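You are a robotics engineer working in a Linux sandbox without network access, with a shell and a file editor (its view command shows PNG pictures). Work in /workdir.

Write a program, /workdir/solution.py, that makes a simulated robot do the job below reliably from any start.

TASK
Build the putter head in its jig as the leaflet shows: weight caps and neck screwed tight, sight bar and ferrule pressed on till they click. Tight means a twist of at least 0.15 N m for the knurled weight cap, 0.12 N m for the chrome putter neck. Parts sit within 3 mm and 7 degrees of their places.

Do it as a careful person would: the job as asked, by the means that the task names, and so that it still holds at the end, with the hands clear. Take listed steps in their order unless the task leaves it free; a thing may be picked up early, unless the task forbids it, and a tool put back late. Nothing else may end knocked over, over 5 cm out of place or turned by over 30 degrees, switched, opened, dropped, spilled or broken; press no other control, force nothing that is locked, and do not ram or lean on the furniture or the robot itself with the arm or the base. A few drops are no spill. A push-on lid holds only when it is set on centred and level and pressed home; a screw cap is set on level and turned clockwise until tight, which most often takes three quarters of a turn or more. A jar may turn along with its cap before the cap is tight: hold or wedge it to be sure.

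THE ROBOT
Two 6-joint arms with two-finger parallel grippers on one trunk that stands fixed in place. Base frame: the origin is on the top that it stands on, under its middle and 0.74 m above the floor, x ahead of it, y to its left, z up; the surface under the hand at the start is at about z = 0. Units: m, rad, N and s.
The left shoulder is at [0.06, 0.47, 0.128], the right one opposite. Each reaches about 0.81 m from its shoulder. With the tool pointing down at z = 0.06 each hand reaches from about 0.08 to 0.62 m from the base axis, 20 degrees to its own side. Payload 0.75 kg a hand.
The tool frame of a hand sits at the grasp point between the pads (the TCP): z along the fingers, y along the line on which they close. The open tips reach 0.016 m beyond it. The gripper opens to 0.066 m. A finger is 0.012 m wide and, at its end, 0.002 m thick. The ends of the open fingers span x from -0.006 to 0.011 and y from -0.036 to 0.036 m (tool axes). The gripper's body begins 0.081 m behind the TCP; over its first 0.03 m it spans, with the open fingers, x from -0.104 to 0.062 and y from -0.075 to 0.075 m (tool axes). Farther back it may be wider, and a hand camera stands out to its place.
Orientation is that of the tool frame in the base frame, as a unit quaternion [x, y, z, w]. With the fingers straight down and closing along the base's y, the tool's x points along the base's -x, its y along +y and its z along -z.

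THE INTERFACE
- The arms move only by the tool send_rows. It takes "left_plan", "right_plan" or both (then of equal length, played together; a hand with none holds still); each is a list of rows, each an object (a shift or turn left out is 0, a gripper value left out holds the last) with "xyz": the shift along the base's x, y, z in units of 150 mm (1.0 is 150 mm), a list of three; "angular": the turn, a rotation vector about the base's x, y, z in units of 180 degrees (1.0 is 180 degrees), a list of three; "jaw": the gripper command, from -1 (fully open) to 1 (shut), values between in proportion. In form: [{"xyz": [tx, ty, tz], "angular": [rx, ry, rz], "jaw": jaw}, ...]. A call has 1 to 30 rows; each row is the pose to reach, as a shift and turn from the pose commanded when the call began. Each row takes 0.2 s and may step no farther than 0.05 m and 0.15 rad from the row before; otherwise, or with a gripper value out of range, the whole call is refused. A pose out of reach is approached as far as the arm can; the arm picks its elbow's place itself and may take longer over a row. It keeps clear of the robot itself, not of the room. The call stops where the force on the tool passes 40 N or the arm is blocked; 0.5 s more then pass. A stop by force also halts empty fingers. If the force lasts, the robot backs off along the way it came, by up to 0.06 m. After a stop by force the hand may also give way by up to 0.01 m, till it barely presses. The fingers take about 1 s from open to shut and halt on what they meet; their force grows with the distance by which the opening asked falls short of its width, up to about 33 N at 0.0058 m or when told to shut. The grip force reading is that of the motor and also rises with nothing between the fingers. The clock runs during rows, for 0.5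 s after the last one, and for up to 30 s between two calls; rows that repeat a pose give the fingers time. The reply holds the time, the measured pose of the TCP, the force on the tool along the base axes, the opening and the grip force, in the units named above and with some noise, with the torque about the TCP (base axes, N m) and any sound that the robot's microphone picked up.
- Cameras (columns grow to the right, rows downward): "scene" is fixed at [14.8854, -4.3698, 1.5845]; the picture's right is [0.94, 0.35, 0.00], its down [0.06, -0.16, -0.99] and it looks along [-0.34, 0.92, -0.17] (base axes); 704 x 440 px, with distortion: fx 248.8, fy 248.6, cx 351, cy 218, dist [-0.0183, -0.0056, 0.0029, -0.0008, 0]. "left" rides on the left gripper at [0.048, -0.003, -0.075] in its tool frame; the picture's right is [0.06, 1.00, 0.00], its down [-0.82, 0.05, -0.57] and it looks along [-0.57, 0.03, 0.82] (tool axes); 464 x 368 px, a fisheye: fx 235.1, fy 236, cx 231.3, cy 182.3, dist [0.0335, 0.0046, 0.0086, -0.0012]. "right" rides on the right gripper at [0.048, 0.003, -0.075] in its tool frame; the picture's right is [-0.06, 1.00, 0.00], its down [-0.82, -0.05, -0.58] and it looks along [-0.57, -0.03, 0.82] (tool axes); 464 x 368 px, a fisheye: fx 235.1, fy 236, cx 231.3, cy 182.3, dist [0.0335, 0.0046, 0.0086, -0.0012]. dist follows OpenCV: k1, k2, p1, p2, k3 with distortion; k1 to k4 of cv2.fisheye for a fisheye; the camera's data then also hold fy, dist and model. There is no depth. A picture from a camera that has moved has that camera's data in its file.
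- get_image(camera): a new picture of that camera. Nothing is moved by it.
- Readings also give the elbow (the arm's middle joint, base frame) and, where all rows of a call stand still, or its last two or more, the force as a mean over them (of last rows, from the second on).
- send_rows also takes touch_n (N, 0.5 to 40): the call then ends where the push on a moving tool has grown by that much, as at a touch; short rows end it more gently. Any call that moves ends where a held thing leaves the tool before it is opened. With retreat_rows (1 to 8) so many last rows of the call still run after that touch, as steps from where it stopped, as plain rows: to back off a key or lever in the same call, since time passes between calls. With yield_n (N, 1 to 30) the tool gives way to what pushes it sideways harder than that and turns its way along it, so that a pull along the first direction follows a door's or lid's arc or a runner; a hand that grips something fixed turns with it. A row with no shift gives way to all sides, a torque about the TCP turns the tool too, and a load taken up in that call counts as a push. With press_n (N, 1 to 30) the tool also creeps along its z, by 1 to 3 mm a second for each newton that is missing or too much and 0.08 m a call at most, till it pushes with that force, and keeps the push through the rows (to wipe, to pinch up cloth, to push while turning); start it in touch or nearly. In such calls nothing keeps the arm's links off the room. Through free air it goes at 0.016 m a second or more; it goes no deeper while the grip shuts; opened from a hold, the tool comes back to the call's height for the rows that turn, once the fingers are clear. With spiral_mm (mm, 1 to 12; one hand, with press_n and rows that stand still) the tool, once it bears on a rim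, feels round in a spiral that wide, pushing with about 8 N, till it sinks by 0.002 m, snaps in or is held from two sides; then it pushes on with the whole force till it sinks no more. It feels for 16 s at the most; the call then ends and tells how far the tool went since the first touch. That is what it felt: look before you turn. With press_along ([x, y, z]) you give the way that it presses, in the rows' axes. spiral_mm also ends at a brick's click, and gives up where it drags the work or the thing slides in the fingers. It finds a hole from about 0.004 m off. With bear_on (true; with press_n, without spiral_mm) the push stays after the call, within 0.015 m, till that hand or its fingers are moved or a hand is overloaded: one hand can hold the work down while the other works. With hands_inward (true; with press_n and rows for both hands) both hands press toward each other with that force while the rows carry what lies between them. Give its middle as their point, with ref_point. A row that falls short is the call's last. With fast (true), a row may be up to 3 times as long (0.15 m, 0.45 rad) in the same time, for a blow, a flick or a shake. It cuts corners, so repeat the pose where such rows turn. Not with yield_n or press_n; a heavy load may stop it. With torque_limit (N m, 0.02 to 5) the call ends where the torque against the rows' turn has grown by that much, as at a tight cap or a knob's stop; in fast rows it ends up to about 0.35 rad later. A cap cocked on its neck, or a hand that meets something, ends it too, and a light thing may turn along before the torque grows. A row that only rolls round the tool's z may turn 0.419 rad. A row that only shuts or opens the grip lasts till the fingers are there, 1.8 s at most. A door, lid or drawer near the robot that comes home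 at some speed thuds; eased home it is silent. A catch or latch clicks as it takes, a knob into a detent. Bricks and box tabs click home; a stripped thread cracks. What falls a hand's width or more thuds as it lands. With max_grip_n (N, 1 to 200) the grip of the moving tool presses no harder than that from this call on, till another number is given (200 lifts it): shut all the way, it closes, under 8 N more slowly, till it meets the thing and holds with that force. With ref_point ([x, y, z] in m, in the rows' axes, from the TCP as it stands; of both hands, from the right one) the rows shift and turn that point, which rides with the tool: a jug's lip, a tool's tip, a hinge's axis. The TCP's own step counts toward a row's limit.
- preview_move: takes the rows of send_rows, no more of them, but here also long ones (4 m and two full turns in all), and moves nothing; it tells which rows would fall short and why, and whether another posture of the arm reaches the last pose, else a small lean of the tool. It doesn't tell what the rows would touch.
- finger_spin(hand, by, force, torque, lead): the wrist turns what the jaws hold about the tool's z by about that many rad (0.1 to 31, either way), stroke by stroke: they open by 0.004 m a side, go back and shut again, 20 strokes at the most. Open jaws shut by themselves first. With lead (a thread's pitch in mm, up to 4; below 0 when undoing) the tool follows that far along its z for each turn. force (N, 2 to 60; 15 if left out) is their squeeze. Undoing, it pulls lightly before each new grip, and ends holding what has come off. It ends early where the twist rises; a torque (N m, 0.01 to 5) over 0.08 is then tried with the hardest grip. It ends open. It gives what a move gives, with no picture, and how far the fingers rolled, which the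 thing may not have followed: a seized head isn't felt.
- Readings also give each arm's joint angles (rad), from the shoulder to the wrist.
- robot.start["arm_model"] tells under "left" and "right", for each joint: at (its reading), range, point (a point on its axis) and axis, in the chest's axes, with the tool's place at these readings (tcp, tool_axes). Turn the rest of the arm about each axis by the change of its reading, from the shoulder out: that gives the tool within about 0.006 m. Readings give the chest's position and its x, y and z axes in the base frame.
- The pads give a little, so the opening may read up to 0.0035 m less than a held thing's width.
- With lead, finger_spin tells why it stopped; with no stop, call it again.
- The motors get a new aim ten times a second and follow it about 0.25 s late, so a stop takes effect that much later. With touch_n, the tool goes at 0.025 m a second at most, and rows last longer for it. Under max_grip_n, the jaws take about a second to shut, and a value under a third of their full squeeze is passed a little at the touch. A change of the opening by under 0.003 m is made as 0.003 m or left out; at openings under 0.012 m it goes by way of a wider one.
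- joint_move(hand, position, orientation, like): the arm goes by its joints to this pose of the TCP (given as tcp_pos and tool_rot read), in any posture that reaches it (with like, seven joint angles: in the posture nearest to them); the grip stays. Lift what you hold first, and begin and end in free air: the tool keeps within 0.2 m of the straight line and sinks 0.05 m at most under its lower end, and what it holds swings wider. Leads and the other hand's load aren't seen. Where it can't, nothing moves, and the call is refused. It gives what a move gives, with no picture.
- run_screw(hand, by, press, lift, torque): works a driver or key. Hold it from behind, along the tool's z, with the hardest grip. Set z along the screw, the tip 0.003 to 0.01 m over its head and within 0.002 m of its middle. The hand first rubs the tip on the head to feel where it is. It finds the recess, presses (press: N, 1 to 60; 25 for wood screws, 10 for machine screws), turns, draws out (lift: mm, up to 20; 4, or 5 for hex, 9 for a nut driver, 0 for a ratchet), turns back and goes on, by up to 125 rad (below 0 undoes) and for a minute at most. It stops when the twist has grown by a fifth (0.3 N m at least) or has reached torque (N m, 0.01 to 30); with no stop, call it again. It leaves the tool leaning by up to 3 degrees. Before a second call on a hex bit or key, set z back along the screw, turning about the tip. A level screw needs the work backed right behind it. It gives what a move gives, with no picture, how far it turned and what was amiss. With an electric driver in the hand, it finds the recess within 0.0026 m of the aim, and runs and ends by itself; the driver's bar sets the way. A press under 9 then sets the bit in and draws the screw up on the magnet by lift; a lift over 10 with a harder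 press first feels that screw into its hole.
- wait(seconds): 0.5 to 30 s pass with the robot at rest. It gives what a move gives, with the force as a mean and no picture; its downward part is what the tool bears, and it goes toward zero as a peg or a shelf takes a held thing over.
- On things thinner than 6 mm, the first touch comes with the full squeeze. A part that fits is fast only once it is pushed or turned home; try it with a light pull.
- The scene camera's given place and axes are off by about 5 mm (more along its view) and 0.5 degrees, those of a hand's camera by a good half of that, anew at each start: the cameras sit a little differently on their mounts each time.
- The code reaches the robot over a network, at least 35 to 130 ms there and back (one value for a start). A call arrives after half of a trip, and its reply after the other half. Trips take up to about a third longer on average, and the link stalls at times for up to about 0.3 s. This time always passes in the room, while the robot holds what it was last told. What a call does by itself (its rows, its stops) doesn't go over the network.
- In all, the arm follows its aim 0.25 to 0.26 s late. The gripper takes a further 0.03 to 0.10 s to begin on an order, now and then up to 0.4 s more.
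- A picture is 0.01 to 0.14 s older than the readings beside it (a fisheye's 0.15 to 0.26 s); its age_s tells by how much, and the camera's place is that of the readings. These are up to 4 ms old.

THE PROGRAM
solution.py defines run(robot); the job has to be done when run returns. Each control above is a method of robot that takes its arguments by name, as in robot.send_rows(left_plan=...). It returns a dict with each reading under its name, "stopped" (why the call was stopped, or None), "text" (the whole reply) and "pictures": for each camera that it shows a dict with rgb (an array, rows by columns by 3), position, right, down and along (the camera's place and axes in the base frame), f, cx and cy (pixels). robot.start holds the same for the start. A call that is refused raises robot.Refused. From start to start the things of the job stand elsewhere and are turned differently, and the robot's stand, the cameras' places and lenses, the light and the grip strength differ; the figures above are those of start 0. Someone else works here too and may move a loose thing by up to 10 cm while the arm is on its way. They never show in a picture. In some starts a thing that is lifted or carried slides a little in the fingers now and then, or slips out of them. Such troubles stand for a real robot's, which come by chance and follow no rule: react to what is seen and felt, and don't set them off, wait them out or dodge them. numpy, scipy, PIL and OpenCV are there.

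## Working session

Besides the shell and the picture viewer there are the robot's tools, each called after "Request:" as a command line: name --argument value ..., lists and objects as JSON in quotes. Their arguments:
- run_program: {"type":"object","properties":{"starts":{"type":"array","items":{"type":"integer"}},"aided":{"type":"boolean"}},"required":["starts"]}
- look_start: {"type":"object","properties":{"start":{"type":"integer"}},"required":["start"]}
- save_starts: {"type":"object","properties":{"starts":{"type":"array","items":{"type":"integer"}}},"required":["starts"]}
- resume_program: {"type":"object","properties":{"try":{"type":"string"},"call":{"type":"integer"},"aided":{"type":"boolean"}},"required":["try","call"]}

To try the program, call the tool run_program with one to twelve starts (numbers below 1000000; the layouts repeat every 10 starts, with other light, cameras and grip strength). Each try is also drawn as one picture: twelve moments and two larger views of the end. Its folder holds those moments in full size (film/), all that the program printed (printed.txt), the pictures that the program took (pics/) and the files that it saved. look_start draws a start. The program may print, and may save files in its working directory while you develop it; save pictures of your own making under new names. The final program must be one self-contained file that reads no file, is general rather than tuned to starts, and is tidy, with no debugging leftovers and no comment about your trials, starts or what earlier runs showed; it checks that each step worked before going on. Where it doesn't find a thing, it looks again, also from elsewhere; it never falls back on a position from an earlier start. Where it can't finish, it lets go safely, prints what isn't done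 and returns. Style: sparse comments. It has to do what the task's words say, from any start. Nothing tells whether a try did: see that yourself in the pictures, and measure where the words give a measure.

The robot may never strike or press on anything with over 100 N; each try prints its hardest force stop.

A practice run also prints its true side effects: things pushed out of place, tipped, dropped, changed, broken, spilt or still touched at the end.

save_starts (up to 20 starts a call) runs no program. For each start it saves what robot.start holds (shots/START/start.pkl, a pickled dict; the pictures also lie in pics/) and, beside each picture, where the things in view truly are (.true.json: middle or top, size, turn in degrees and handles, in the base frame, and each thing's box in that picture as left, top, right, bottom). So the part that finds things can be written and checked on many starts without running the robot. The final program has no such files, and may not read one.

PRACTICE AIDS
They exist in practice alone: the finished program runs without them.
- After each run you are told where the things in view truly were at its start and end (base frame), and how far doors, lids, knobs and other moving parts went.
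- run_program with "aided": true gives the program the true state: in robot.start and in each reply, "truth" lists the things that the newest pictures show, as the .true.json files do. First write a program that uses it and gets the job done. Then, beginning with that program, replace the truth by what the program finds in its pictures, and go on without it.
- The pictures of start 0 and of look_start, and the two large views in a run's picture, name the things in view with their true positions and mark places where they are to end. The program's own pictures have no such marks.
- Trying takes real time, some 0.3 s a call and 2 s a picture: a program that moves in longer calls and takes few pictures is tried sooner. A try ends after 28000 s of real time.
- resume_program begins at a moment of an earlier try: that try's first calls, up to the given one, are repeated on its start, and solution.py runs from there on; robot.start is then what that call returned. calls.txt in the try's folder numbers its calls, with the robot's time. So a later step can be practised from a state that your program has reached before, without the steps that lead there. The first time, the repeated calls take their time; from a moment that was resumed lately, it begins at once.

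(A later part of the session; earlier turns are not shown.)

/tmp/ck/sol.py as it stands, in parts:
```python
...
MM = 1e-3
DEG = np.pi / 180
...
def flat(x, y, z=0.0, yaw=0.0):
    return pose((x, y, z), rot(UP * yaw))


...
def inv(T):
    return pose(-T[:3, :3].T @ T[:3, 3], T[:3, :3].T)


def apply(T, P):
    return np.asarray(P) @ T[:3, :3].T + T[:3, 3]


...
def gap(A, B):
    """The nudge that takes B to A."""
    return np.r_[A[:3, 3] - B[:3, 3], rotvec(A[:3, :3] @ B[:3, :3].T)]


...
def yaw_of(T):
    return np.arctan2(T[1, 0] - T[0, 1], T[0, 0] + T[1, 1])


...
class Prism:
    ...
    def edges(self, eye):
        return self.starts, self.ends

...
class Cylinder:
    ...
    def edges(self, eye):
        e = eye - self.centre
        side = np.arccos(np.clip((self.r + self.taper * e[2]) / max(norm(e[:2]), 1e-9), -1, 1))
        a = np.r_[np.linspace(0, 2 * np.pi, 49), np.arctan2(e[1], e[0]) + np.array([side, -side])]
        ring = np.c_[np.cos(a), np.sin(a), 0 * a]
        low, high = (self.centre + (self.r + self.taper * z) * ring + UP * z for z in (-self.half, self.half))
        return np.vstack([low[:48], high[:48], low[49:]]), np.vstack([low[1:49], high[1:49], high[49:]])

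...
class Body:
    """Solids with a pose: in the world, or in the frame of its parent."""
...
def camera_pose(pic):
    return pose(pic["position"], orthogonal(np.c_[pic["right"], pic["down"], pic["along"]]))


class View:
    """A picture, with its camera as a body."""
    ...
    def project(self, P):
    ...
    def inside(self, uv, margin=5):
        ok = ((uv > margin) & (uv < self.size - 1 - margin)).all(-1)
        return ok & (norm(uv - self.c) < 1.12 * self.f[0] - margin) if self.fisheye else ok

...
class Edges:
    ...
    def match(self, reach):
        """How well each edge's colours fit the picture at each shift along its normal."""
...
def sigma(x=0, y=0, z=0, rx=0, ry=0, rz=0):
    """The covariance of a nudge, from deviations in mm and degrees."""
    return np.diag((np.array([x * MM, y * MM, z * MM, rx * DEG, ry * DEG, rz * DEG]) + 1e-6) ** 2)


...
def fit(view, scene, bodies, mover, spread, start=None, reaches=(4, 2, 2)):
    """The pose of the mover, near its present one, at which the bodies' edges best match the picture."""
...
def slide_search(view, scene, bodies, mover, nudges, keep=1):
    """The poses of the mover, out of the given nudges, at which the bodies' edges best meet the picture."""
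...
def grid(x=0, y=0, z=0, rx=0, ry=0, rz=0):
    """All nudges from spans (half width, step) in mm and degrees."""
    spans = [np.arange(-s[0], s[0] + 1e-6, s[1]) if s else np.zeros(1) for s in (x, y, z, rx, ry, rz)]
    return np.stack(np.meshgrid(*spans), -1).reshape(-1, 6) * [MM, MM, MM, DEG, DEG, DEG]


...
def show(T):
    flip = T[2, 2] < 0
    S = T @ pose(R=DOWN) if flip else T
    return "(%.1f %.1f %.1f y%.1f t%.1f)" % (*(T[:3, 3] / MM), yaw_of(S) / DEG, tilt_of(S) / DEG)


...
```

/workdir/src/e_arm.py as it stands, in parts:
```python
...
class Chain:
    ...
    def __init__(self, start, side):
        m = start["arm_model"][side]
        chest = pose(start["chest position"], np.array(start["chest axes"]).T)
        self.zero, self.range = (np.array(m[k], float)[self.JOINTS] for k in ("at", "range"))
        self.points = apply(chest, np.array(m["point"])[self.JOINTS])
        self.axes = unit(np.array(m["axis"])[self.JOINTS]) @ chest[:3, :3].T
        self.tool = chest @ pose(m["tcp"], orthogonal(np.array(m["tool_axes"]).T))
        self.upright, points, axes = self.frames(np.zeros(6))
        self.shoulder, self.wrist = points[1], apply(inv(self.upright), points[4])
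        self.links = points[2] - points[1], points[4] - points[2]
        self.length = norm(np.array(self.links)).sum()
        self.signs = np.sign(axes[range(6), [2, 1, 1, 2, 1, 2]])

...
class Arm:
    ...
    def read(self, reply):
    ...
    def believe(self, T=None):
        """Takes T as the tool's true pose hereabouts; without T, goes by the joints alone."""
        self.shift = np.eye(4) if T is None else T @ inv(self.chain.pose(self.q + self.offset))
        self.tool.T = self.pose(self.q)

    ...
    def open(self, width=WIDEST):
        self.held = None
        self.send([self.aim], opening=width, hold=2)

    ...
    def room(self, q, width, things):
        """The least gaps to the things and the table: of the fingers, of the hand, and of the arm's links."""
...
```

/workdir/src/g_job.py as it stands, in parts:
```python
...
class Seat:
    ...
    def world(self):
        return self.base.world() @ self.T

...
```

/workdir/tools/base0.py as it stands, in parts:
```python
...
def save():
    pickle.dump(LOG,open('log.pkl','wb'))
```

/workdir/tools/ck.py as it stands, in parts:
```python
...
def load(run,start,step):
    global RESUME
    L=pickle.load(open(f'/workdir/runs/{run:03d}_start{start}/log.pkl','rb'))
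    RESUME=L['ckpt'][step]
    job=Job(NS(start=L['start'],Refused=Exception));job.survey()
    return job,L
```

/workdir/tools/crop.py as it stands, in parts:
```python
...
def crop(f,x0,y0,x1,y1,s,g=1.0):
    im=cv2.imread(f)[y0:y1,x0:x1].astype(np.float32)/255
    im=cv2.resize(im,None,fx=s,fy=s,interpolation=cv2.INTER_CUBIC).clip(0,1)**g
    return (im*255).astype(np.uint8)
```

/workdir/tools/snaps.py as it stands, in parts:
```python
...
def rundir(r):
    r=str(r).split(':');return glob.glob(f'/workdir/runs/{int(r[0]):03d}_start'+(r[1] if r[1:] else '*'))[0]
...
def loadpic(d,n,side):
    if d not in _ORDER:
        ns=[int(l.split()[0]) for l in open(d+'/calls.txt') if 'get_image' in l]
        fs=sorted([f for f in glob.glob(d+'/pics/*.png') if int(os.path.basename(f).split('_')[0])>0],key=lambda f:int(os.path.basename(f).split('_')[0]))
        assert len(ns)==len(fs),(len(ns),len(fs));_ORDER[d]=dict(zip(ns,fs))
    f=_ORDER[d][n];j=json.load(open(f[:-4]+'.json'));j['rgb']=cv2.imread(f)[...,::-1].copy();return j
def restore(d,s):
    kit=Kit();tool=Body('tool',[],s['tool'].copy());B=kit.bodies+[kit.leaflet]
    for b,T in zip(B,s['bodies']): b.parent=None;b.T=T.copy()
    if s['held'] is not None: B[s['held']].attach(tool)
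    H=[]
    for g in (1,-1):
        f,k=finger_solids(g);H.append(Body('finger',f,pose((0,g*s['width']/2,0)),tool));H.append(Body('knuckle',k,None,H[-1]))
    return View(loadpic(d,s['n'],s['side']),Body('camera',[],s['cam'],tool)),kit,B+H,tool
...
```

```bash
cd /workdir && sed -n 545,560p runs/022_start222/notes.txt | cut -c1-300; sed -n 580,625p runs/022_start222/notes.txt | grep -v "orient\|frame\|rank\|route\|steer" | cut -c1-200; python3 tools/snaps.py 22:222 627r,631r,631,633r,643r,643 3 1.0 0 0 464 368
```

```text
#613  push 8 0.18 [-0.9 -1.2  5.7] 9.00
#614 REPLY send_rows None | heard: snap
#614  push 13 -0.78 [ 1.8  2.4 10.7] 9.00
#619 orient right jig 0.68 [1.11 -0.09 -0.39 | 0.06 0.56 -0.29] global [1.33 1.29 -0.08 | -0.36 0.56 -0.20]
#619  frame 0.65 (0.4 5.2 14.0 y-0.3 t0.0)
#619 PROUD sight bar 0.69 [0.07 -0.02 -0.58 | -0.02 -0.00 -0.21]
#619 === STEP 11 neck
#619 plan neck (0, 0) right lean 0 w 16.00 True (299.8 -439.5 27.1 y13.2 t0.0) (206.1 -172.1 59.1 y59.8 t0.0)
#619 route right 0.01 1.82 21.82 1 4
#621 orient right peg board 0.84 [-0.26 0.40 0.36 | 0.37 -0.03 -0.09] global [-0.26 0.40 0.36 | 0.37 -0.03 -0.09]
#621 locate neck 0.62 [-0.07 0.05 -0.00 | 0.00 -0.00 0.28]
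#623 orient right peg board 0.80 [0.00 -0.46 0.08 | -0.04 -0.04 0.01] global [-0.23 0.09 0.44 | 0.32 -0.08 -0.08]
#623 locate neck 0.63 [-0.03 -0.04 -0.00 | 0.00 0.00 -0.02]
#625  steer 0 0 [ 0.1  -0.29  0.  ] 0.29 [-0.15  0.13  0.52]
#626 shut 15.00 [0.6 1.9 4.7]
#627 orient right peg board 0.73 [-0.06 -0.22 -0.16 | 0.01 0.01 0.03] global [-0.25 -0.03 0.27 | 0.33 -0.06 -0.05]
#643 hold neck 0.31 [-0.01 0.11 0.18 | 0.08 -0.25 0.01] 10.90
#643  slid? 0.30 [0.08 0.07 0.13 | 0.15 -0.18 0.02]
#645 set down [0.51 3.75 18.39 | 1.41 -0.53 0.09]
#655 find neck 0.92 (0, 0) (239.6 16.8 -0.0 y-0.8 t0.0)
#655 plan neck (0, 0) right lean 0 w 16.00 True (239.6 17.6 19.1 y89.2 t0.0) (206.4 -172.1 59.1 y60.2 t0.0)
#658 locate neck 0.47 [0.39 0.46 -0.00 | 0.00 -0.00 -0.17]
#660 locate neck 0.44 [0.31 -1.43 -0.00 | 0.00 0.00 0.20]
#663 shut 17.30 [-0.8 -2.1  4. ]
#664 locate neck 0.35 [2.07 0.07 0.00 | -0.00 -0.00 0.08]
#664  in hand vs plan [-0.40 1.82 -1.75 | 0.04 -0.15 -0.79]
#668 hold neck 0.33 [-0.10 0.15 0.04 | 0.08 -0.52 -0.00] 17.30
#668  slid? 0.33 [-0.56 0.11 0.04 | 0.15 -1.16 0.00]
#670 hold neck 0.30 [-0.03 0.13 0.38 | 0.04 0.33 0.00] 17.30
#670  slid? 0.32 [-0.73 0.07 0.28 | 0.16 -0.77 0.00]
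```

View /workdir/view/a.png

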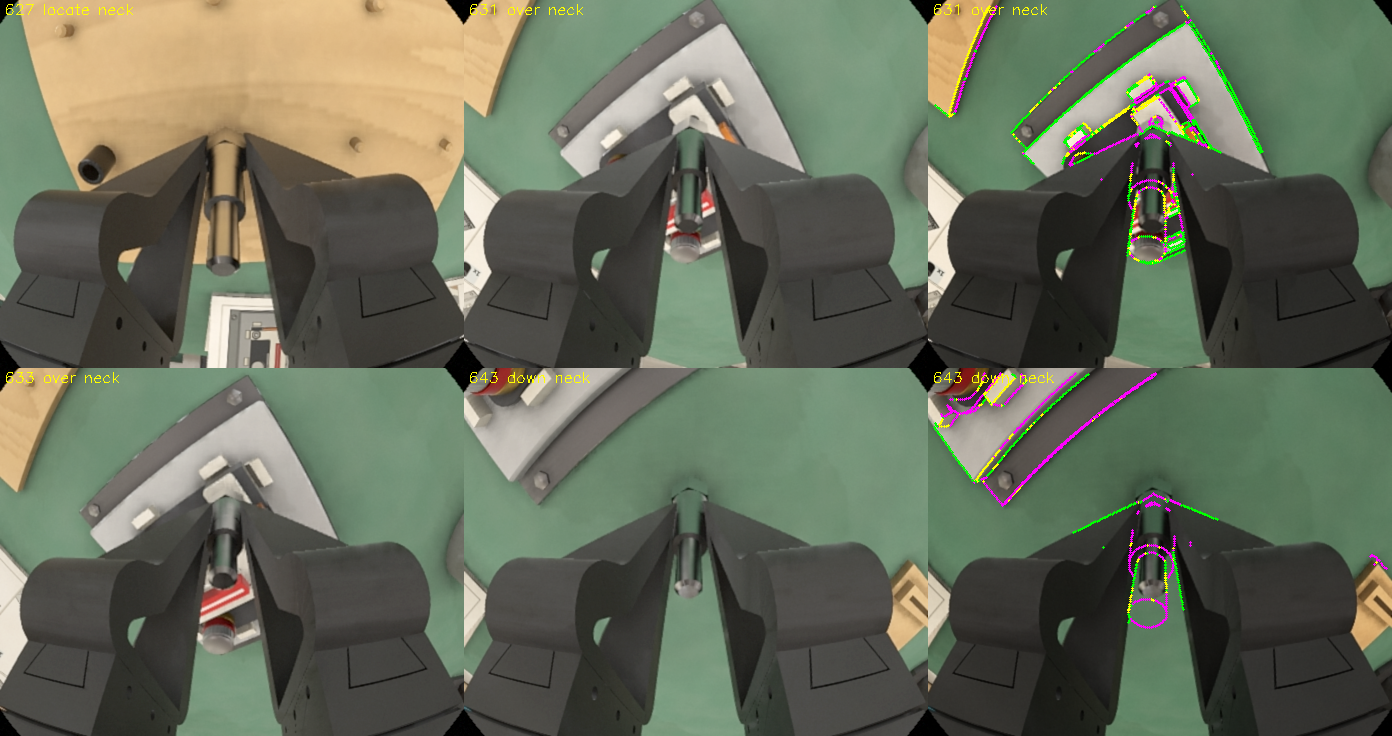

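```bash
cd /workdir && cat > /tmp/r.py <<'EOF'
import re,glob,numpy as np,pickle
R=[]
for f in sum((sorted(glob.glob(f'runs/{r:03d}_start*/notes.txt')) for r in (16,17,19,22)),[]):
    step=''
    for l in open(f):
        if '=== STEP' in l: step=l.split(None,3)[3].strip()
        m=re.match(r'#(\d+) route (\w+) (\S+) (\S+) (\S+) (\d+) (\d+)',l)
        if m: R.append((float(m[4]),float(m[5]),f.split('/')[1],m[1],m[2],m[3],step))
print(len(R),np.percentile([r[0] for r in R],[0,1,2,5,10]))
for r in sorted(R)[:40]: print(r)
EOF
python3 /tmp/r.py; cat tools/ck.py | head -40; cat tools/snaps.py
```

```text
1414 [-26.02     0.0526   0.14     0.37     0.763 ]
(-26.02, -39.19, '022_start240', '953', 'right', '0.24', '12 ferrule')
(-25.83, -38.72, '022_start240', '1007', 'right', '0.24', '12 ferrule')
(-15.58, -31.15, '022_start240', '986', 'right', '0.24', '12 ferrule')
(-13.32, -16.63, '022_start240', '957', 'right', '0.24', '12 ferrule')
(-9.47, -25.98, '022_start240', '1011', 'right', '0.24', '12 ferrule')
(-4.56, 15.44, '022_start222', '69', 'left', '0.24', '2 face insert')
(-3.62, 15.9, '017_start102', '77', 'left', '0.24', '2 face insert')
(-3.28, 15.9, '019_start212', '71', 'left', '0.24', '2 face insert')
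(-2.5, 15.9, '019_start202', '82', 'left', '0.24', '2 face insert')
(0.01, 18.04, '022_start221', '139', 'right', '0', '4 brass ring')
(0.01, 18.54, '017_start100', '173', 'left', '0.01', '5 red ring')
(0.01, 20.01, '022_start240', '950', 'left', '0', '12 ferrule')
(0.02, 12.92, '019_start205', '202', 'right', '0.03', '6 red ring')
(0.04, 16.59, '019_start200', '699', 'left', '0.03', '10 sight bar')
(0.05, 20.05, '022_start240', '111', 'left', '0.16', '3 brass ring')
(0.07, 20.07, '022_start206', '704', 'right', '0.01', '11 neck')
(0.08, 16.95, '022_start225', '777', 'right', '0', '12 ferrule')
(0.08, 20.08, '019_start200', '98', 'left', '0.16', '3 brass ring')
(0.09, 20.09, '017_start100', '108', 'left', '0.16', '3 brass ring')
(0.09, 20.09, '022_start221', '634', 'right', '0.01', '11 neck')
(0.1, 20.1, '019_start201', '626', 'right', '0.01', '11 neck')
(0.1, 20.1, '022_start220', '654', 'left', '0.01', '11 neck')
(0.11, 12.64, '019_start209', '191', 'right', '0.01', '6 red ring')
(0.11, 20.11, '017_start104', '578', 'right', '0', '11 neck')
(0.12, 8.6, '019_start200', '14', 'right', '0.01', '0 frame')
(0.12, 16.62, '022_start220', '219', 'left', '0.01', '6 red ring')
(0.13, 16.81, '019_start201', '816', 'right', '0', '12 ferrule')
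(0.13, 20.13, '022_start230', '123', 'left', '0.16', '3 brass ring')
(0.14, 17.24, '017_start109', '235', 'right', '0', '7 weight cap')
(0.14, 20.14, '017_start106', '621', 'right', '0.01', '11 neck')
(0.15, 17.71, '019_start205', '19', 'right', '0.01', '0 frame')
(0.15, 20.15, '017_start101', '657', 'right', '0.01', '11 neck')
(0.16, 16.9, '017_start101', '834', 'right', '0', '12 ferrule')
(0.16, 20.16, '017_start110', '97', 'left', '0.16', '3 brass ring')
(0.17, 17.44, '019_start209', '225', 'right', '0', '7 weight cap')
(0.17, 20.17, '017_start101', '134', 'right', '0.03', '3 brass ring')
(0.18, 16.92, '017_start105', '762', 'right', '0', '12 ferrule')
(0.18, 17.15, '022_start222', '830', 'right', '0.01', '12 ferrule')
(0.19, 16.56, '019_start203', '154', 'right', '0.03', '5 red ring')
(0.19, 20.19, '017_start108', '220', 'right', '0', '7 weight cap')
"""load(run,start,step) -> job restored from a checkpoint (no robot)"""
import sys,pickle,os,numpy as np
os.makedirs('/tmp/ck',exist_ok=True);os.chdir('/tmp/ck')
import glob
src=''.join(open(f).read() for f in sorted(glob.glob('/workdir/src/*.py')))+open('/workdir/tools/devtail.py').read()+"\nLAST=99\nRESUME=None\n"
open('/tmp/ck/sol.py','w').write(src)
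exec(compile(src,'/tmp/ck/sol.py','exec'),globals())
from types import SimpleNamespace as NS
def load(run,start,step):
    global RESUME
    L=pickle.load(open(f'/workdir/runs/{run:03d}_start{start}/log.pkl','rb'))
    RESUME=L['ckpt'][step]
    job=Job(NS(start=L['start'],Refused=Exception));job.survey()
    return job,L
"""usage: snaps.py RUN n[,n..] [cols scale x0 y0 x1 y1]; n = picture call number"""
import sys;sys.path.insert(0,'/workdir/tools')
from dev import *
from types import SimpleNamespace as NS
loadsrc(globals(),['a_geom.py','b_models.py','c_see.py','d_find.py','e_arm.py','../tools/ba.py'])
def rundir(r):
    r=str(r).split(':');return glob.glob(f'/workdir/runs/{int(r[0]):03d}_start'+(r[1] if r[1:] else '*'))[0]
_ORDER={}
def loadpic(d,n,side):
    if d not in _ORDER:
        ns=[int(l.split()[0]) for l in open(d+'/calls.txt') if 'get_image' in l]
        fs=sorted([f for f in glob.glob(d+'/pics/*.png') if int(os.path.basename(f).split('_')[0])>0],key=lambda f:int(os.path.basename(f).split('_')[0]))
        assert len(ns)==len(fs),(len(ns),len(fs));_ORDER[d]=dict(zip(ns,fs))
    f=_ORDER[d][n];j=json.load(open(f[:-4]+'.json'));j['rgb']=cv2.imread(f)[...,::-1].copy();return j
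def restore(d,s):
    kit=Kit();tool=Body('tool',[],s['tool'].copy());B=kit.bodies+[kit.leaflet]
    for b,T in zip(B,s['bodies']): b.parent=None;b.T=T.copy()
    if s['held'] is not None: B[s['held']].attach(tool)
    H=[]
    for g in (1,-1):
        f,k=finger_solids(g);H.append(Body('finger',f,pose((0,g*s['width']/2,0)),tool));H.append(Body('knuckle',k,None,H[-1]))
    return View(loadpic(d,s['n'],s['side']),Body('camera',[],s['cam'],tool)),kit,B+H,tool
if __name__=='__main__':
    d=rundir(sys.argv[1]);S={s['n']:s for s in pickle.load(open(d+'/log.pkl','rb'))['snaps']}
    a=[float(x) for x in sys.argv[3:]];a+=[3,3,130,20,340,220][len(a):];ims=[]
    for n in sys.argv[2].split(','):
        raw=n.endswith('r');s=S[int(n.rstrip('r'))];v,kit,scene,tool=restore(d,s)
        im=draw(v,scene,[b for b in scene if b.name not in VAGUE][:1 if raw else None] ,int(a[1]),[int(x) for x in a[2:]]).copy()
        if raw: im=cv2.resize(((v.rgb/255)**0.75*255).astype(np.uint8)[int(a[3]):int(a[5]),int(a[2]):int(a[4]),::-1],None,fx=int(a[1]),fy=int(a[1]),interpolation=cv2.INTER_CUBIC)
        cv2.putText(im,f"{s['n']} {s['tag']}",(4,14),0,0.5,(0,255,255),1);ims.append(im)
    mont(ims,'/workdir/view/a.png',int(a[0]),1)
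```

```bash
cd /workdir && grep -H "leaflet" runs/022_start*/notes.txt | cut -c1-120; ls runs/022_start240/film | head -20; grep -n "^95[45] \|^984 \|^1009 " runs/022_start240/calls.txt | cut -c1-120; cat > /tmp/c.py <<'EOF'
exec(open('/workdir/tools/ck.py').read())
job,L=load(22,240,12)
arm=job.arms[0]
for n in (954,955,984,1008,1009):
    rep=L['calls'][n-1][2]
    arm.read(dict(rep,text='',stopped=None));arm.believe()
    print(n,show(arm.tool.T),arm.q,[(b.name,(arm.room(arm.q,0.066,[b])/MM).round(0)) for b in job.fixtures+job.bases])
    print('   ',rep['text'].split('\n')[0][:250])
EOF
python3 /tmp/c.py
```

```text
runs/022_start200/notes.txt:#1 leaflet (175.0 -162.0 0.0 y92.5 t0.0)
runs/022_start206/notes.txt:#25 leaflet (553.0 -234.0 0.0 y-93.5 t0.0)
runs/022_start220/notes.txt:#1 leaflet (164.0 -170.0 0.0 y91.5 t0.0)
runs/022_start221/notes.txt:#1 leaflet (595.0 -234.0 0.0 y-90.5 t0.0)
runs/022_start222/notes.txt:#1 leaflet (517.0 -212.0 0.0 y-87.5 t0.0)
runs/022_start223/notes.txt:#1 leaflet (555.0 -142.0 0.0 y-96.0 t0.0)
runs/022_start224/notes.txt:#1 leaflet (542.0 -46.0 0.0 y-86.5 t0.0)
runs/022_start225/notes.txt:#1 leaflet (550.0 -200.0 0.0 y-102.0 t0.0)
runs/022_start227/notes.txt:#1 leaflet (567.0 -158.0 0.0 y-91.5 t0.0)
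runs/022_start229/notes.txt:#1 leaflet (537.0 -238.0 0.0 y-97.0 t0.0)
runs/022_start230/notes.txt:#1 leaflet (164.0 -170.0 0.0 y93.5 t0.0)
runs/022_start240/notes.txt:#1 leaflet (172.0 -166.0 0.0 y92.5 t0.0)
00_0s.png
01_48s.png
02_94s.png
03_152s.png
04_239s.png
05_369s.png
06_600s.png
07_741s.png
08_912s.png
09_1122s.png
10_1385s.png
11_1693s.png
954:954 1523.4 s send_rows
955:955 1524.3 s send_rows
984:984 1606.0 s send_rows
1009:1009 1683.3 s send_rows
954 (92.5 -318.2 238.5 y-5.1 t17.3) [ 1.71 -0.65  2.14 -0.25  1.78  1.81] [('leaflet', array([14., 50., 72.])), ('mast', array([181., 175., 108.])), ('base', array([194., 252.,  83.])), ('base', array([220., 277., 108.]))]
    time: 1523.4
955 (86.7 -309.1 235.3 y-5.2 t18.3) [ 1.77 -0.65  2.15 -0.28  1.74  1.89] [('leaflet', array([21., 50., 72.])), ('mast', array([174., 170., 108.])), ('base', array([192., 247.,  83.])), ('base', array([217., 273., 108.]))]
    time: 1524.3
984 (62.4 -307.0 208.6 y-8.4 t21.5) [ 1.97 -0.62  2.24 -0.31  1.69  2.16] [('leaflet', array([40., 39., 72.])), ('mast', array([169., 167., 108.])), ('base', array([164., 216.,  83.])), ('base', array([189., 242., 108.]))]
    time: 1606.0
1008 (86.0 -320.4 227.3 y-3.0 t17.2) [ 1.72 -0.63  2.16 -0.23  1.78  1.8 ] [('leaflet', array([19., 38., 72.])), ('mast', array([179., 172., 108.])), ('base', array([181., 240.,  83.])), ('base', array([207., 266., 108.]))]
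    time: 1682.0
1009 (68.2 -306.1 209.4 y-4.9 t18.3) [ 1.87 -0.62  2.22 -0.26  1.68  2.  ] [('leaflet', array([34., 36., 72.])), ('mast', array([167., 164., 108.])), ('base', array([166., 222.,  83.])), ('base', array([192., 247., 108.]))]
    time: 1683.3
```

```bash
cd /workdir && python3 - <<'EOF'
from PIL import Image
a=Image.open('runs/022_start240/film/11_1693s.png');print(a.size)
b=Image.open('runs/022_start240/film.png');print(b.size)
w,h=b.size
b.crop((0,int(h*0.55),w,h)).save('view/a.png')
EOF
```

```text
(640, 400)
(1280, 1000)
```

View /workdir/view/a.png

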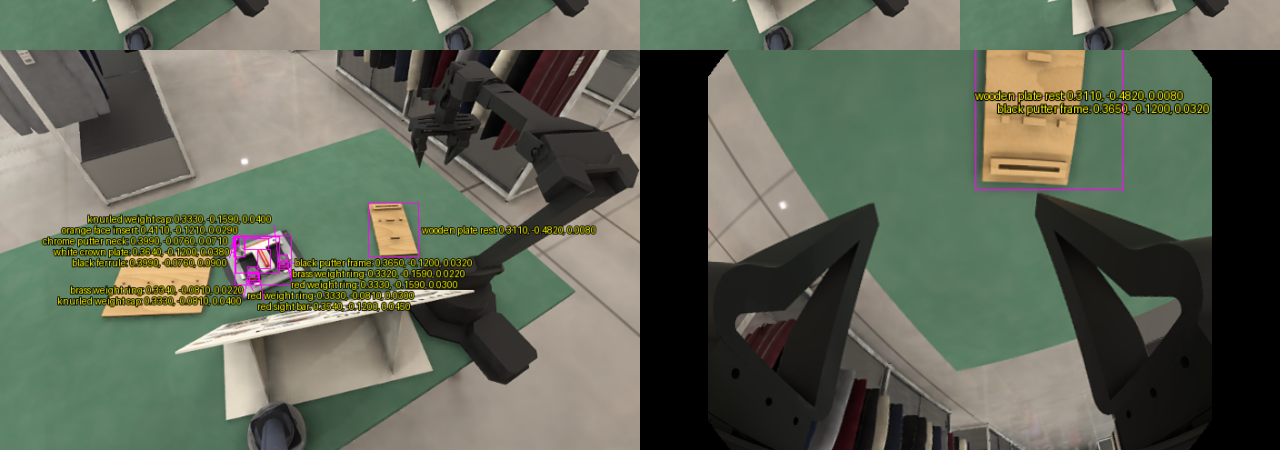

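```bash
cd /workdir && cat > /tmp/c.py <<'EOF'
import sys;sys.path.insert(0,'/workdir/tools')
from snaps import *
d=rundir('22:240');L=pickle.load(open(d+'/log.pkl','rb'));S={s['n']:s for s in L['snaps']}
ims=[]
print([n for n in S if n>904])
for n in (950,952,983,988):
    if n not in S: continue
    s=S[n];v,kit,scene,tool=restore(d,s)
    im=((v.rgb/255)**0.75*255).astype(np.uint8)[...,::-1].copy()
    a,b=kit.leaflet.solids[0].edges(None)
    for p,q in zip(a,b):
        uv=v.project(apply(kit.leaflet.world(),np.linspace(p,q,200)))
        for u in uv[v.inside(uv,0)]: cv2.circle(im,tuple(int(x) for x in u),0,(255,0,255),-1)
    cv2.putText(im,str(n)+show(tool.T) if 0 else str(n),(4,14),0,0.5,(0,255,255),1);ims.append(im)
print(ims and len(ims))
pic=loadpic(d,1,'scene');v=View(pic,Body('c',[],camera_pose(pic)))
im=cv2.resize(pic['rgb'][...,::-1].copy(),None,fx=2,fy=2)
T=flat(0.166,-0.152,0,92*DEG)
for p,q in zip(a,b):
    uv=v.project(apply(T,np.linspace(p,q,200)))
    for u in uv[v.inside(uv,0)]: cv2.circle(im,tuple(int(2*x+.5) for x in u),0,(255,0,255),-1)
print(im.shape,pic['position'])
row=np.hstack(ims[:3]);im=cv2.resize(im,(row.shape[1],int(im.shape[0]*row.shape[1]/im.shape[1])))
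cv2.imwrite('/workdir/view/a.png',np.vstack([row,im[im.shape[0]//4:]]))
EOF
python3 /tmp/c.py; python3 - <<'EOF'
import json,glob
for s in (0,10,20,30,1,2):
    for f in glob.glob(f'/workdir/shots/{s}/pics/*scene*.true.json'):
        j=json.load(open(f));t=j['things'] if isinstance(j,dict) else j
        print(s,[x for x in t if 'leaflet' in x['name']])
EOF
```

```text
[909, 914, 919, 922, 927, 929, 934, 936, 941, 943, 948, 950, 952, 961, 964, 966, 968, 970, 972, 974, 976, 978, 983, 988, 991, 995, 997, 999, 1003, 1005]
4
(880, 1408, 3) [-0.0923, -0.0362, 0.658]
0 [{'name': 'leaflet', 'centre': [0.166, -0.152, 0.133], 'size': [0.42, 0.193, 0.265], 'yaw': 92.0, 'tilt': 0, 'foot_top_z': [0.0, 0.265]}]
10 [{'name': 'leaflet', 'centre': [0.166, -0.152, 0.133], 'size': [0.42, 0.193, 0.265], 'yaw': 92.0, 'tilt': 0, 'foot_top_z': [0.0, 0.265], 'box': [269, 234, 544, 370]}]
20 [{'name': 'leaflet', 'centre': [0.166, -0.152, 0.133], 'size': [0.42, 0.193, 0.265], 'yaw': 92.0, 'tilt': 0, 'foot_top_z': [0.0, 0.265], 'box': [208, 201, 477, 408]}]
30 [{'name': 'leaflet', 'centre': [0.166, -0.152, 0.133], 'size': [0.42, 0.193, 0.265], 'yaw': 92.0, 'tilt': 0, 'foot_top_z': [0.0, 0.265], 'box': [214, 175, 486, 371]}]
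1 [{'name': 'leaflet', 'centre': [0.584, -0.231, 0.133], 'size': [0.42, 0.193, 0.265], 'yaw': -89.0, 'tilt': 0, 'foot_top_z': [0.0, 0.265], 'box': [232, -13, 416, 150]}]
2 [{'name': 'leaflet', 'centre': [0.519, -0.218, 0.133], 'size': [0.42, 0.193, 0.265], 'yaw': -88.0, 'tilt': 0, 'foot_top_z': [0.0, 0.265], 'box': [262, 23, 462, 198]}]
```

View /workdir/view/a.png

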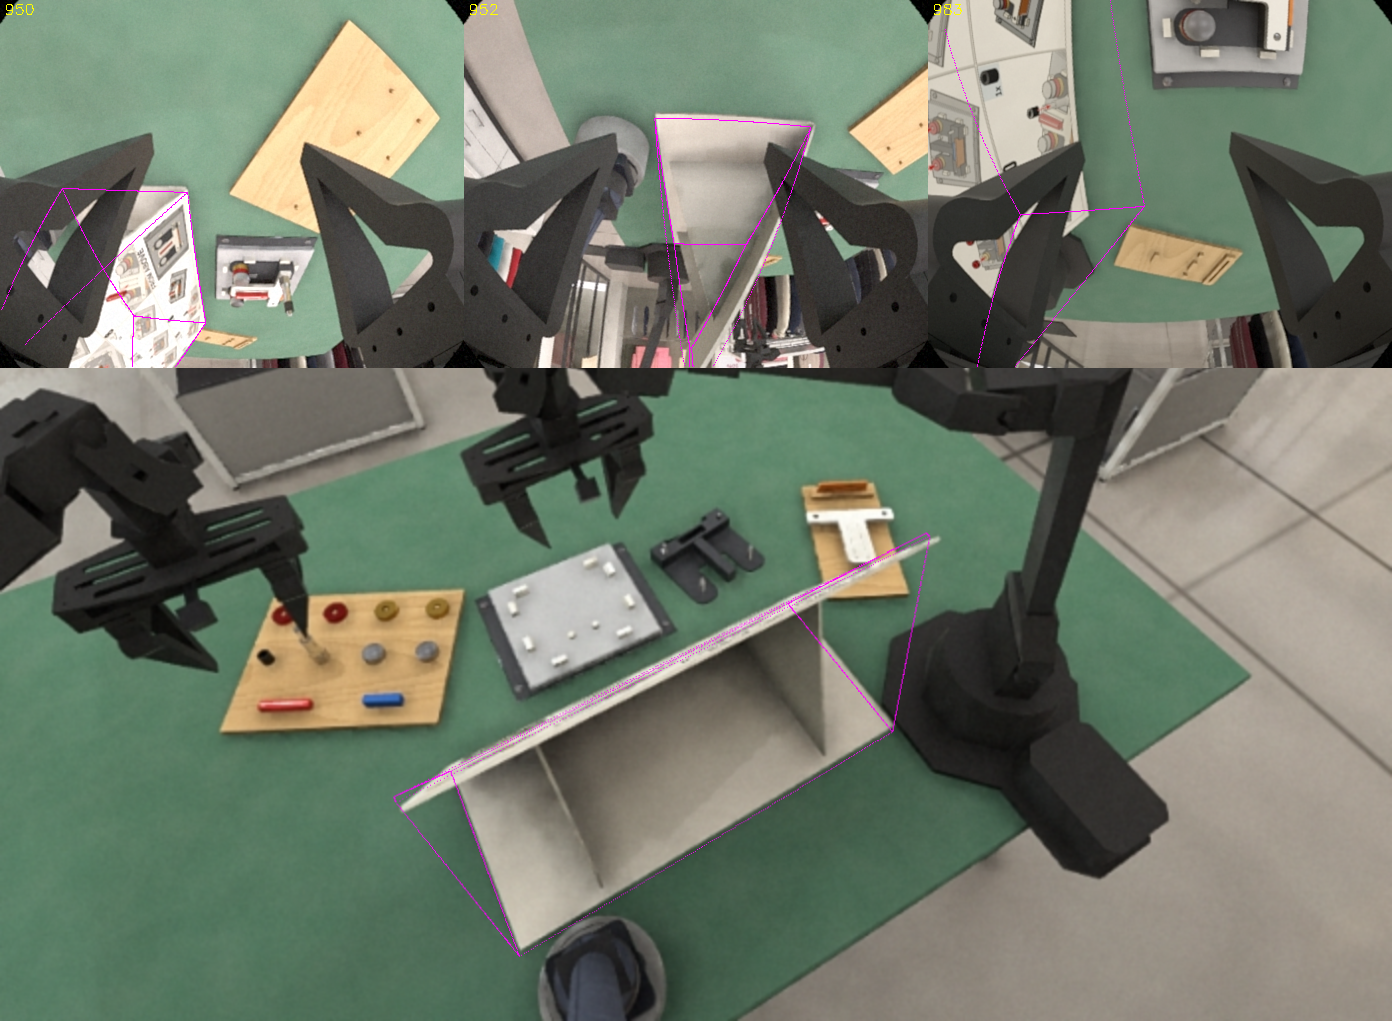

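```bash
cd /workdir && awk '/STEP 12/,0' runs/022_start240/notes.txt | grep "orient\|FORGET" | cut -c1-200 | tail -32; cat > /tmp/c.py <<'EOF'
import sys;sys.path.insert(0,'/workdir/tools')
from snaps import *
d=rundir('22:240');L=pickle.load(open(d+'/log.pkl','rb'));S={s['n']:s for s in L['snaps']}
for n in S:
    if n>900: print(n,S[n]['side'],(S[n]['bodies'][-1][:2,3]/MM).round(),round(yaw_of(S[n]['bodies'][-1])/DEG),(S[n]['bodies'][0][:2,3]/MM).round(),(S[n]['tool'][:3,3]/MM).round(),np.round(np.array(L['calls'][n-2][2][S[n]['side']+'_tcp_pos'])*1e3))
EOF
python3 /tmp/c.py
```

```text
#882 orient left peg board 0.91 [-0.44 0.99 -0.89 | 0.03 0.15 0.18] global [-0.44 0.99 -0.89 | 0.03 0.15 0.18]
#884 orient left peg board 0.89 [0.08 -0.28 0.02 | 0.06 -0.10 0.07] global [-0.37 0.68 -0.85 | 0.10 0.04 0.24]
#892 orient left jig 0.73 [-0.14 -0.42 0.61 | 0.20 0.02 0.17] global [-0.14 -0.42 0.61 | 0.20 0.02 0.17]
#894 orient left jig 0.70 [0.02 0.23 0.63 | -0.08 -0.13 -0.03] global [-0.12 -0.13 1.23 | 0.12 -0.12 0.13]
#896 orient left jig 0.68 [-0.09 -0.01 -0.29 | -0.05 0.06 -0.01] global [-0.19 -0.12 0.93 | 0.07 -0.05 0.11]
#909 orient left jig 0.68 [-0.02 0.87 -0.42 | 0.04 -0.26 -0.23] global [-0.32 0.69 0.54 | 0.10 -0.31 -0.12]
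#914 orient right jig 0.73 [-1.14 -1.88 -0.63 | 0.33 -0.07 -0.08] global [-1.14 -1.88 -0.63 | 0.33 -0.07 -0.08]
#919 orient left peg board 0.95 [0.67 1.38 -0.92 | 0.13 0.04 0.25] global [0.67 1.38 -0.92 | 0.13 0.04 0.25]
#922 orient left jig 0.70 [-0.42 0.14 0.85 | -0.01 -0.16 -0.03] global [-0.42 0.14 0.85 | -0.01 -0.16 -0.03]
#927 orient right jig 0.66 [0.34 -1.00 -0.62 | 0.08 0.04 -0.07] global [0.34 -1.00 -0.62 | 0.08 0.04 -0.07]
#929 orient right peg board 0.90 [0.62 1.82 -0.36 | -0.11 0.16 0.34] global [0.62 1.82 -0.36 | -0.11 0.16 0.34]
#934 orient left jig 0.72 [0.72 1.69 -0.48 | -0.06 -0.03 -0.01] global [0.72 1.69 -0.48 | -0.06 -0.03 -0.01]
#936 orient left jig 0.73 [0.29 1.12 -0.15 | 0.01 -0.20 -0.05] global [0.29 1.12 -0.15 | 0.01 -0.20 -0.05]
#941 orient right jig 0.76 [1.11 0.31 -0.51 | 0.36 -0.14 -0.22] global [1.11 0.31 -0.51 | 0.36 -0.14 -0.22]
#943 orient right jig 0.78 [0.23 0.78 -1.19 | -0.01 -0.45 0.02] global [0.23 0.78 -1.19 | -0.01 -0.45 0.02]
#948 orient left peg board 0.95 [0.41 1.55 -0.24 | 0.12 0.04 0.32] global [0.41 1.55 -0.24 | 0.12 0.04 0.32]
#968 orient left jig 0.72 [-0.13 1.25 -0.39 | 0.11 -0.21 -0.02] global [-0.13 1.25 -0.39 | 0.11 -0.21 -0.02]
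#976 orient left peg board 0.95 [0.27 1.23 -0.29 | 0.14 -0.03 0.15] global [0.27 1.23 -0.29 | 0.14 -0.03 0.15]
#978 orient left peg board 0.96 [0.35 1.27 -0.25 | 0.10 0.06 0.23] global [0.35 1.27 -0.25 | 0.10 0.06 0.23]
#983 orient right jig 0.77 [0.36 0.94 -1.14 | -0.02 -0.45 0.05] global [0.36 0.94 -1.14 | -0.02 -0.45 0.05]
#988 orient right jig 0.72 [-0.23 -0.89 -1.04 | 0.50 -0.17 -0.12] global [-0.23 -0.89 -1.04 | 0.50 -0.17 -0.12]
#991 orient right jig 0.74 [0.79 -0.44 0.22 | -0.26 -0.19 -0.07] global [0.56 -1.24 -0.87 | 0.23 -0.36 -0.19]
#995 orient right jig 0.70 [-0.88 0.99 -0.44 | -0.08 -0.22 0.19] global [-0.58 -0.33 -1.24 | 0.14 -0.58 0.01]
#997 orient right jig 0.77 [0.09 0.75 -0.36 | 0.04 -0.21 0.10] global [-0.54 0.42 -1.90 | 0.18 -0.77 0.11]
#999 orient right jig 0.76 [0.48 1.03 0.26 | 0.26 -0.16 -0.03] global [0.48 1.03 0.26 | 0.26 -0.16 -0.03]
#1003 orient left jig 0.79 [-0.01 1.61 0.38 | 0.00 -0.10 -0.14] global [-0.01 1.61 0.38 | 0.00 -0.10 -0.14]
#1005 orient left peg board 0.95 [0.32 0.96 0.05 | 0.11 0.01 0.11] global [0.32 0.96 0.05 | 0.11 0.01 0.11]
909 left [ 171. -163.] 93 [ 376. -119.] [364.   1. 104.] [360.  -4. 102.]
914 right [ 171. -163.] 93 [ 376. -119.] [ 391. -103.  120.] [ 389. -106.  122.]
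919 left [ 171. -163.] 93 [ 376. -119.] [452.  70.  90.] [448.  64.  86.]
922 left [ 171. -163.] 93 [ 376. -119.] [343. -19. 149.] [339. -24. 148.]
927 right [ 171. -163.] 93 [ 376. -119.] [ 406. -151.   90.] [ 402. -154.   92.]
929 right [ 171. -163.] 93 [ 376. -119.] [420. -93. 159.] [ 416. -100.  161.]
934 left [ 171. -163.] 93 [ 376. -119.] [439.  55.  89.] [435.  50.  86.]
936 left [ 171. -163.] 93 [ 376. -119.] [328.  50. 159.] [325.  46. 155.]
941 right [ 171. -163.] 93 [ 376. -119.] [ 445. -213.  158.] [ 438. -218.  160.]
943 right [ 171. -163.] 93 [ 376. -119.] [ 300. -214.  159.] [ 294. -220.  160.]
948 left [ 171. -163.] 93 [ 376. -119.] [449. 187. 160.] [448. 181. 158.]
950 left [ 171. -163.] 93 [ 376. -119.] [303. 186. 160.] [303. 185. 158.]
952 left [ 171. -163.] 93 [ 376. -119.] [106. 154. 161.] [106. 153. 158.]
961 left [ 171. -163.] 93 [ 376. -119.] [182. 110. 119.] [179. 108. 118.]
964 left [ 171. -163.] 93 [ 376. -119.] [258.  35. 121.] [255.  33. 116.]
966 left [ 171. -163.] 93 [ 376. -119.] [239. 111. 149.] [237. 111. 144.]
968 left [ 171. -163.] 93 [ 376. -119.] [327.  48. 160.] [324.  45. 156.]
970 left [ 171. -163.] 93 [ 376. -119.] [136. 148. 160.] [136. 149. 156.]
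972 left [ 171. -163.] 93 [ 376. -119.] [292. 186. 160.] [292. 185. 158.]
974 left [ 171. -163.] 93 [ 376. -119.] [112. 188. 160.] [113. 188. 157.]
976 left [ 171. -163.] 93 [ 376. -119.] [450.  54. 160.] [446.  49. 156.]
978 left [ 171. -163.] 93 [ 376. -119.] [450. 187. 159.] [449. 182. 157.]
983 right [ 171. -163.] 93 [ 376. -119.] [ 302. -213.  160.] [ 296. -219.  160.]
988 right [ 171. -163.] 93 [ 376. -119.] [ 340. -156.  119.] [ 336. -160.  120.]
991 right [ 171. -163.] 93 [ 376. -119.] [ 312. -157.  120.] [ 307. -160.  121.]
995 right [ 171. -163.] 93 [ 376. -119.] [ 324. -167.  151.] [ 320. -172.  153.]
997 right [ 170. -163.] 93 [ 376. -119.] [ 301. -215.  158.] [ 296. -219.  160.]
999 right [ 170. -163.] 93 [ 375. -119.] [ 450. -215.  161.] [ 444. -220.  161.]
1003 left [ 170. -163.] 93 [ 375. -119.] [301.  56. 161.] [298.  52. 158.]
1005 left [ 170. -163.] 93 [ 375. -119.] [451.  56. 159.] [448.  51. 156.]
```

```bash
cd /workdir && cat > /tmp/r.py <<'EOF'
import re,glob,numpy as np,pickle,collections
C=collections.Counter();rest=[];allf=[]
for d in sum((sorted(glob.glob(f'runs/{r:03d}_start*')) for r in (17,19,22)),[]):
    L=pickle.load(open(d+'/log.pkl','rb'))['calls'];N=collections.defaultdict(list)
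    for l in open(d+'/notes.txt'):
        m=re.match(r'#(\d+) +(\S+)',l)
        if m: N[int(m[1])].append(m[2])
    for n,(name,k,rep) in enumerate(L,1):
        if name!='send_rows': continue
        side='left' if 'left_plan' in k else 'right';f=rep[side+'_ft_force'][2]
        tag=next((t for j in range(n,n+30) for t in N.get(j,[])),'')
        own=N.get(n,[''])
        if set(own)&{'push','PROBE','WIGGLE','twist','tamp','descended','TIGHT','set'} or tag=='twist': continue
        allf.append(f)
        if f>10: rest.append((d[5:],n,f,tag))
print(len(allf),np.percentile(allf,[0,1,50,99,99.9]))
for r in rest: print(r)
EOF
python3 /tmp/r.py
```

```text
16706 [-9.2   -5.6   -0.5    5.295 12.2  ]
('017_start100', 738, 10.6, 'REPLY')
('017_start101', 10, 11.8, 'steer')
('017_start101', 578, 11.4, 'steer')
('017_start101', 579, 12.3, 'steer')
('017_start102', 105, 10.4, 'steer')
('017_start102', 106, 12.2, 'shut')
('017_start102', 721, 14.7, 'REPLY')
('017_start105', 509, 10.9, 'set')
('017_start110', 683, 12.4, 'REPLY')
('019_start200', 690, 12.1, 'steer')
('019_start200', 691, 13.5, 'steer')
('019_start200', 692, 15.5, 'steer')
('019_start200', 1297, 10.8, 'steer')
('019_start200', 1302, 12.2, 'steer')
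('019_start200', 1303, 10.5, 'steer')
('019_start200', 1306, 10.1, 'steer')
('019_start200', 1307, 15.5, 'steer')
('019_start210', 602, 12.9, 'steer')
('019_start210', 603, 13.3, 'steer')
('019_start210', 604, 12.3, 'steer')
('022_start222', 634, 17.1, 'orient')
('022_start222', 636, 20.4, 'steer')
('022_start222', 637, 25.5, 'steer')
('022_start222', 638, 27.5, 'steer')
('022_start222', 639, 35.1, 'steer')
('022_start222', 644, 15.1, 'set')
('022_start222', 671, 11.5, 'orient')
('022_start240', 954, 30.7, 'REPLY')
```

```bash
cd /workdir && cat > /tmp/c.py <<'EOF'
import sys;sys.path.insert(0,'/workdir/tools')
from snaps import *
import time
def test(run,ns):
    d=rundir(run);L=pickle.load(open(d+'/log.pkl','rb'));S={s['n']:s for s in L['snaps']}
    for n in ns or [n for n in S if S[n]['tag']=='over neck'][:2]:
        s=S[n];v,kit,scene,tool=restore(d,s);part=kit.neck
        if not ns: pass
        else: part.T=T0[0] if T0 else part.T
        down=np.r_[-tool.T[2,:3],0,0,0]
        nud=grid(z=(24,1),ry=(15,3));nud[:,2]+=16*MM
        nud=nud*[1,1,0,1,1,1]+np.outer(nud[:,2],down)
        spread=sigma(.3,.3,0,.2,3,.2)+np.outer(down,down)*MM**2
        t=time.time()
        near=fit(v,scene,[part],part,spread)
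        far=[fit(v,scene,[part],part,spread,T) for T in slide_search(v,scene,[part],part,nud,4)]
        print(run,n,'w %.1f'%(s['width']/MM),'near %.2f'%near.share,['%.2f z%.1f r%.1f'%(m.share,gap(m.T,part.T)[2]/MM,gap(m.T,part.T)[4]/DEG) for m in far],'%.1fs'%(time.time()-t))
T0=[]
d=rundir('22:222');L=pickle.load(open(d+'/log.pkl','rb'));S={s['n']:s for s in L['snaps']}
v,kit,scene,tool=restore(d,S[627]);T0.append(inv(tool.T)@kit.neck.world())
test('22:222',[631,633,635,643])
for s in (200,221,223,224,225): test(f'22:{s}',None)
EOF
python3 /tmp/c.py
```

```text
22:222 631 w 11.8 near 0.34 ['0.43 z1.1 r-3.8', '0.42 z0.4 r-8.6', '0.43 z0.0 r-7.6', '0.44 z-0.5 r-5.9'] 0.2s
22:222 633 w 11.5 near 0.33 ['0.37 z-0.1 r1.8', '0.32 z0.6 r0.8', '0.30 z0.3 r-2.2', '0.31 z0.7 r-10.1'] 0.2s
22:222 635 w 11.5 near 0.37 ['0.38 z0.4 r1.1', '0.33 z0.4 r-1.8', '0.31 z-0.2 r-12.5', '0.40 z0.7 r1.3'] 0.2s
22:222 643 w 10.9 near 0.19 ['0.22 z0.7 r-10.5', '0.29 z0.4 r-7.5', '0.18 z0.2 r-0.4', '0.18 z0.0 r-1.0'] 0.1s
22:200 664 w 15.1 near 0.43 ['0.43 z0.1 r2.5', '0.43 z0.1 r2.2', '0.44 z0.1 r1.7', '0.42 z0.1 r2.3'] 0.2s
22:200 666 w 15.1 near 0.44 ['0.44 z-0.1 r2.8', '0.42 z0.0 r1.4', '0.44 z-0.1 r2.5', '0.43 z0.1 r3.1'] 0.2s
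22:221 648 w 15.0 near 0.68 ['0.68 z0.0 r-0.0', '0.52 z-0.1 r2.2', '0.50 z0.5 r-1.4', '0.36 z0.4 r-14.1'] 0.2s
22:221 650 w 15.0 near 0.67 ['0.67 z-0.0 r-0.1', '0.67 z-0.0 r-0.0', '0.66 z-0.0 r-0.0', '0.67 z0.0 r0.1'] 0.2s
22:223 629 w 15.0 near 0.67 ['0.66 z-0.0 r-0.0', '0.66 z-0.0 r-0.0', '0.35 z0.2 r-13.4', '0.68 z-0.0 r-0.0'] 0.2s
22:223 631 w 15.0 near 0.63 ['0.63 z0.0 r0.0', '0.64 z0.0 r0.0', '0.63 z0.1 r0.3', '0.35 z0.3 r-13.3'] 0.2s
22:224 618 w 15.1 near 0.63 ['0.62 z-0.1 r-0.2', '0.63 z-0.1 r-0.1', '0.34 z0.7 r-14.5', '0.48 z-0.1 r2.5'] 0.2s
22:224 620 w 15.1 near 0.61 ['0.61 z-0.0 r-0.1', '0.61 z0.0 r-0.1', '0.61 z0.1 r0.1', '0.63 z0.0 r0.1'] 0.2s
22:225 614 w 15.0 near 0.65 ['0.65 z0.1 r-0.0', '0.64 z0.1 r-0.0', '0.36 z-0.1 r-11.5', '0.45 z0.2 r-2.3'] 0.2s
22:225 616 w 15.0 near 0.67 ['0.67 z0.1 r0.1', '0.65 z0.2 r0.1', '0.48 z0.1 r2.5', '0.66 z0.1 r0.0'] 0.2s
```

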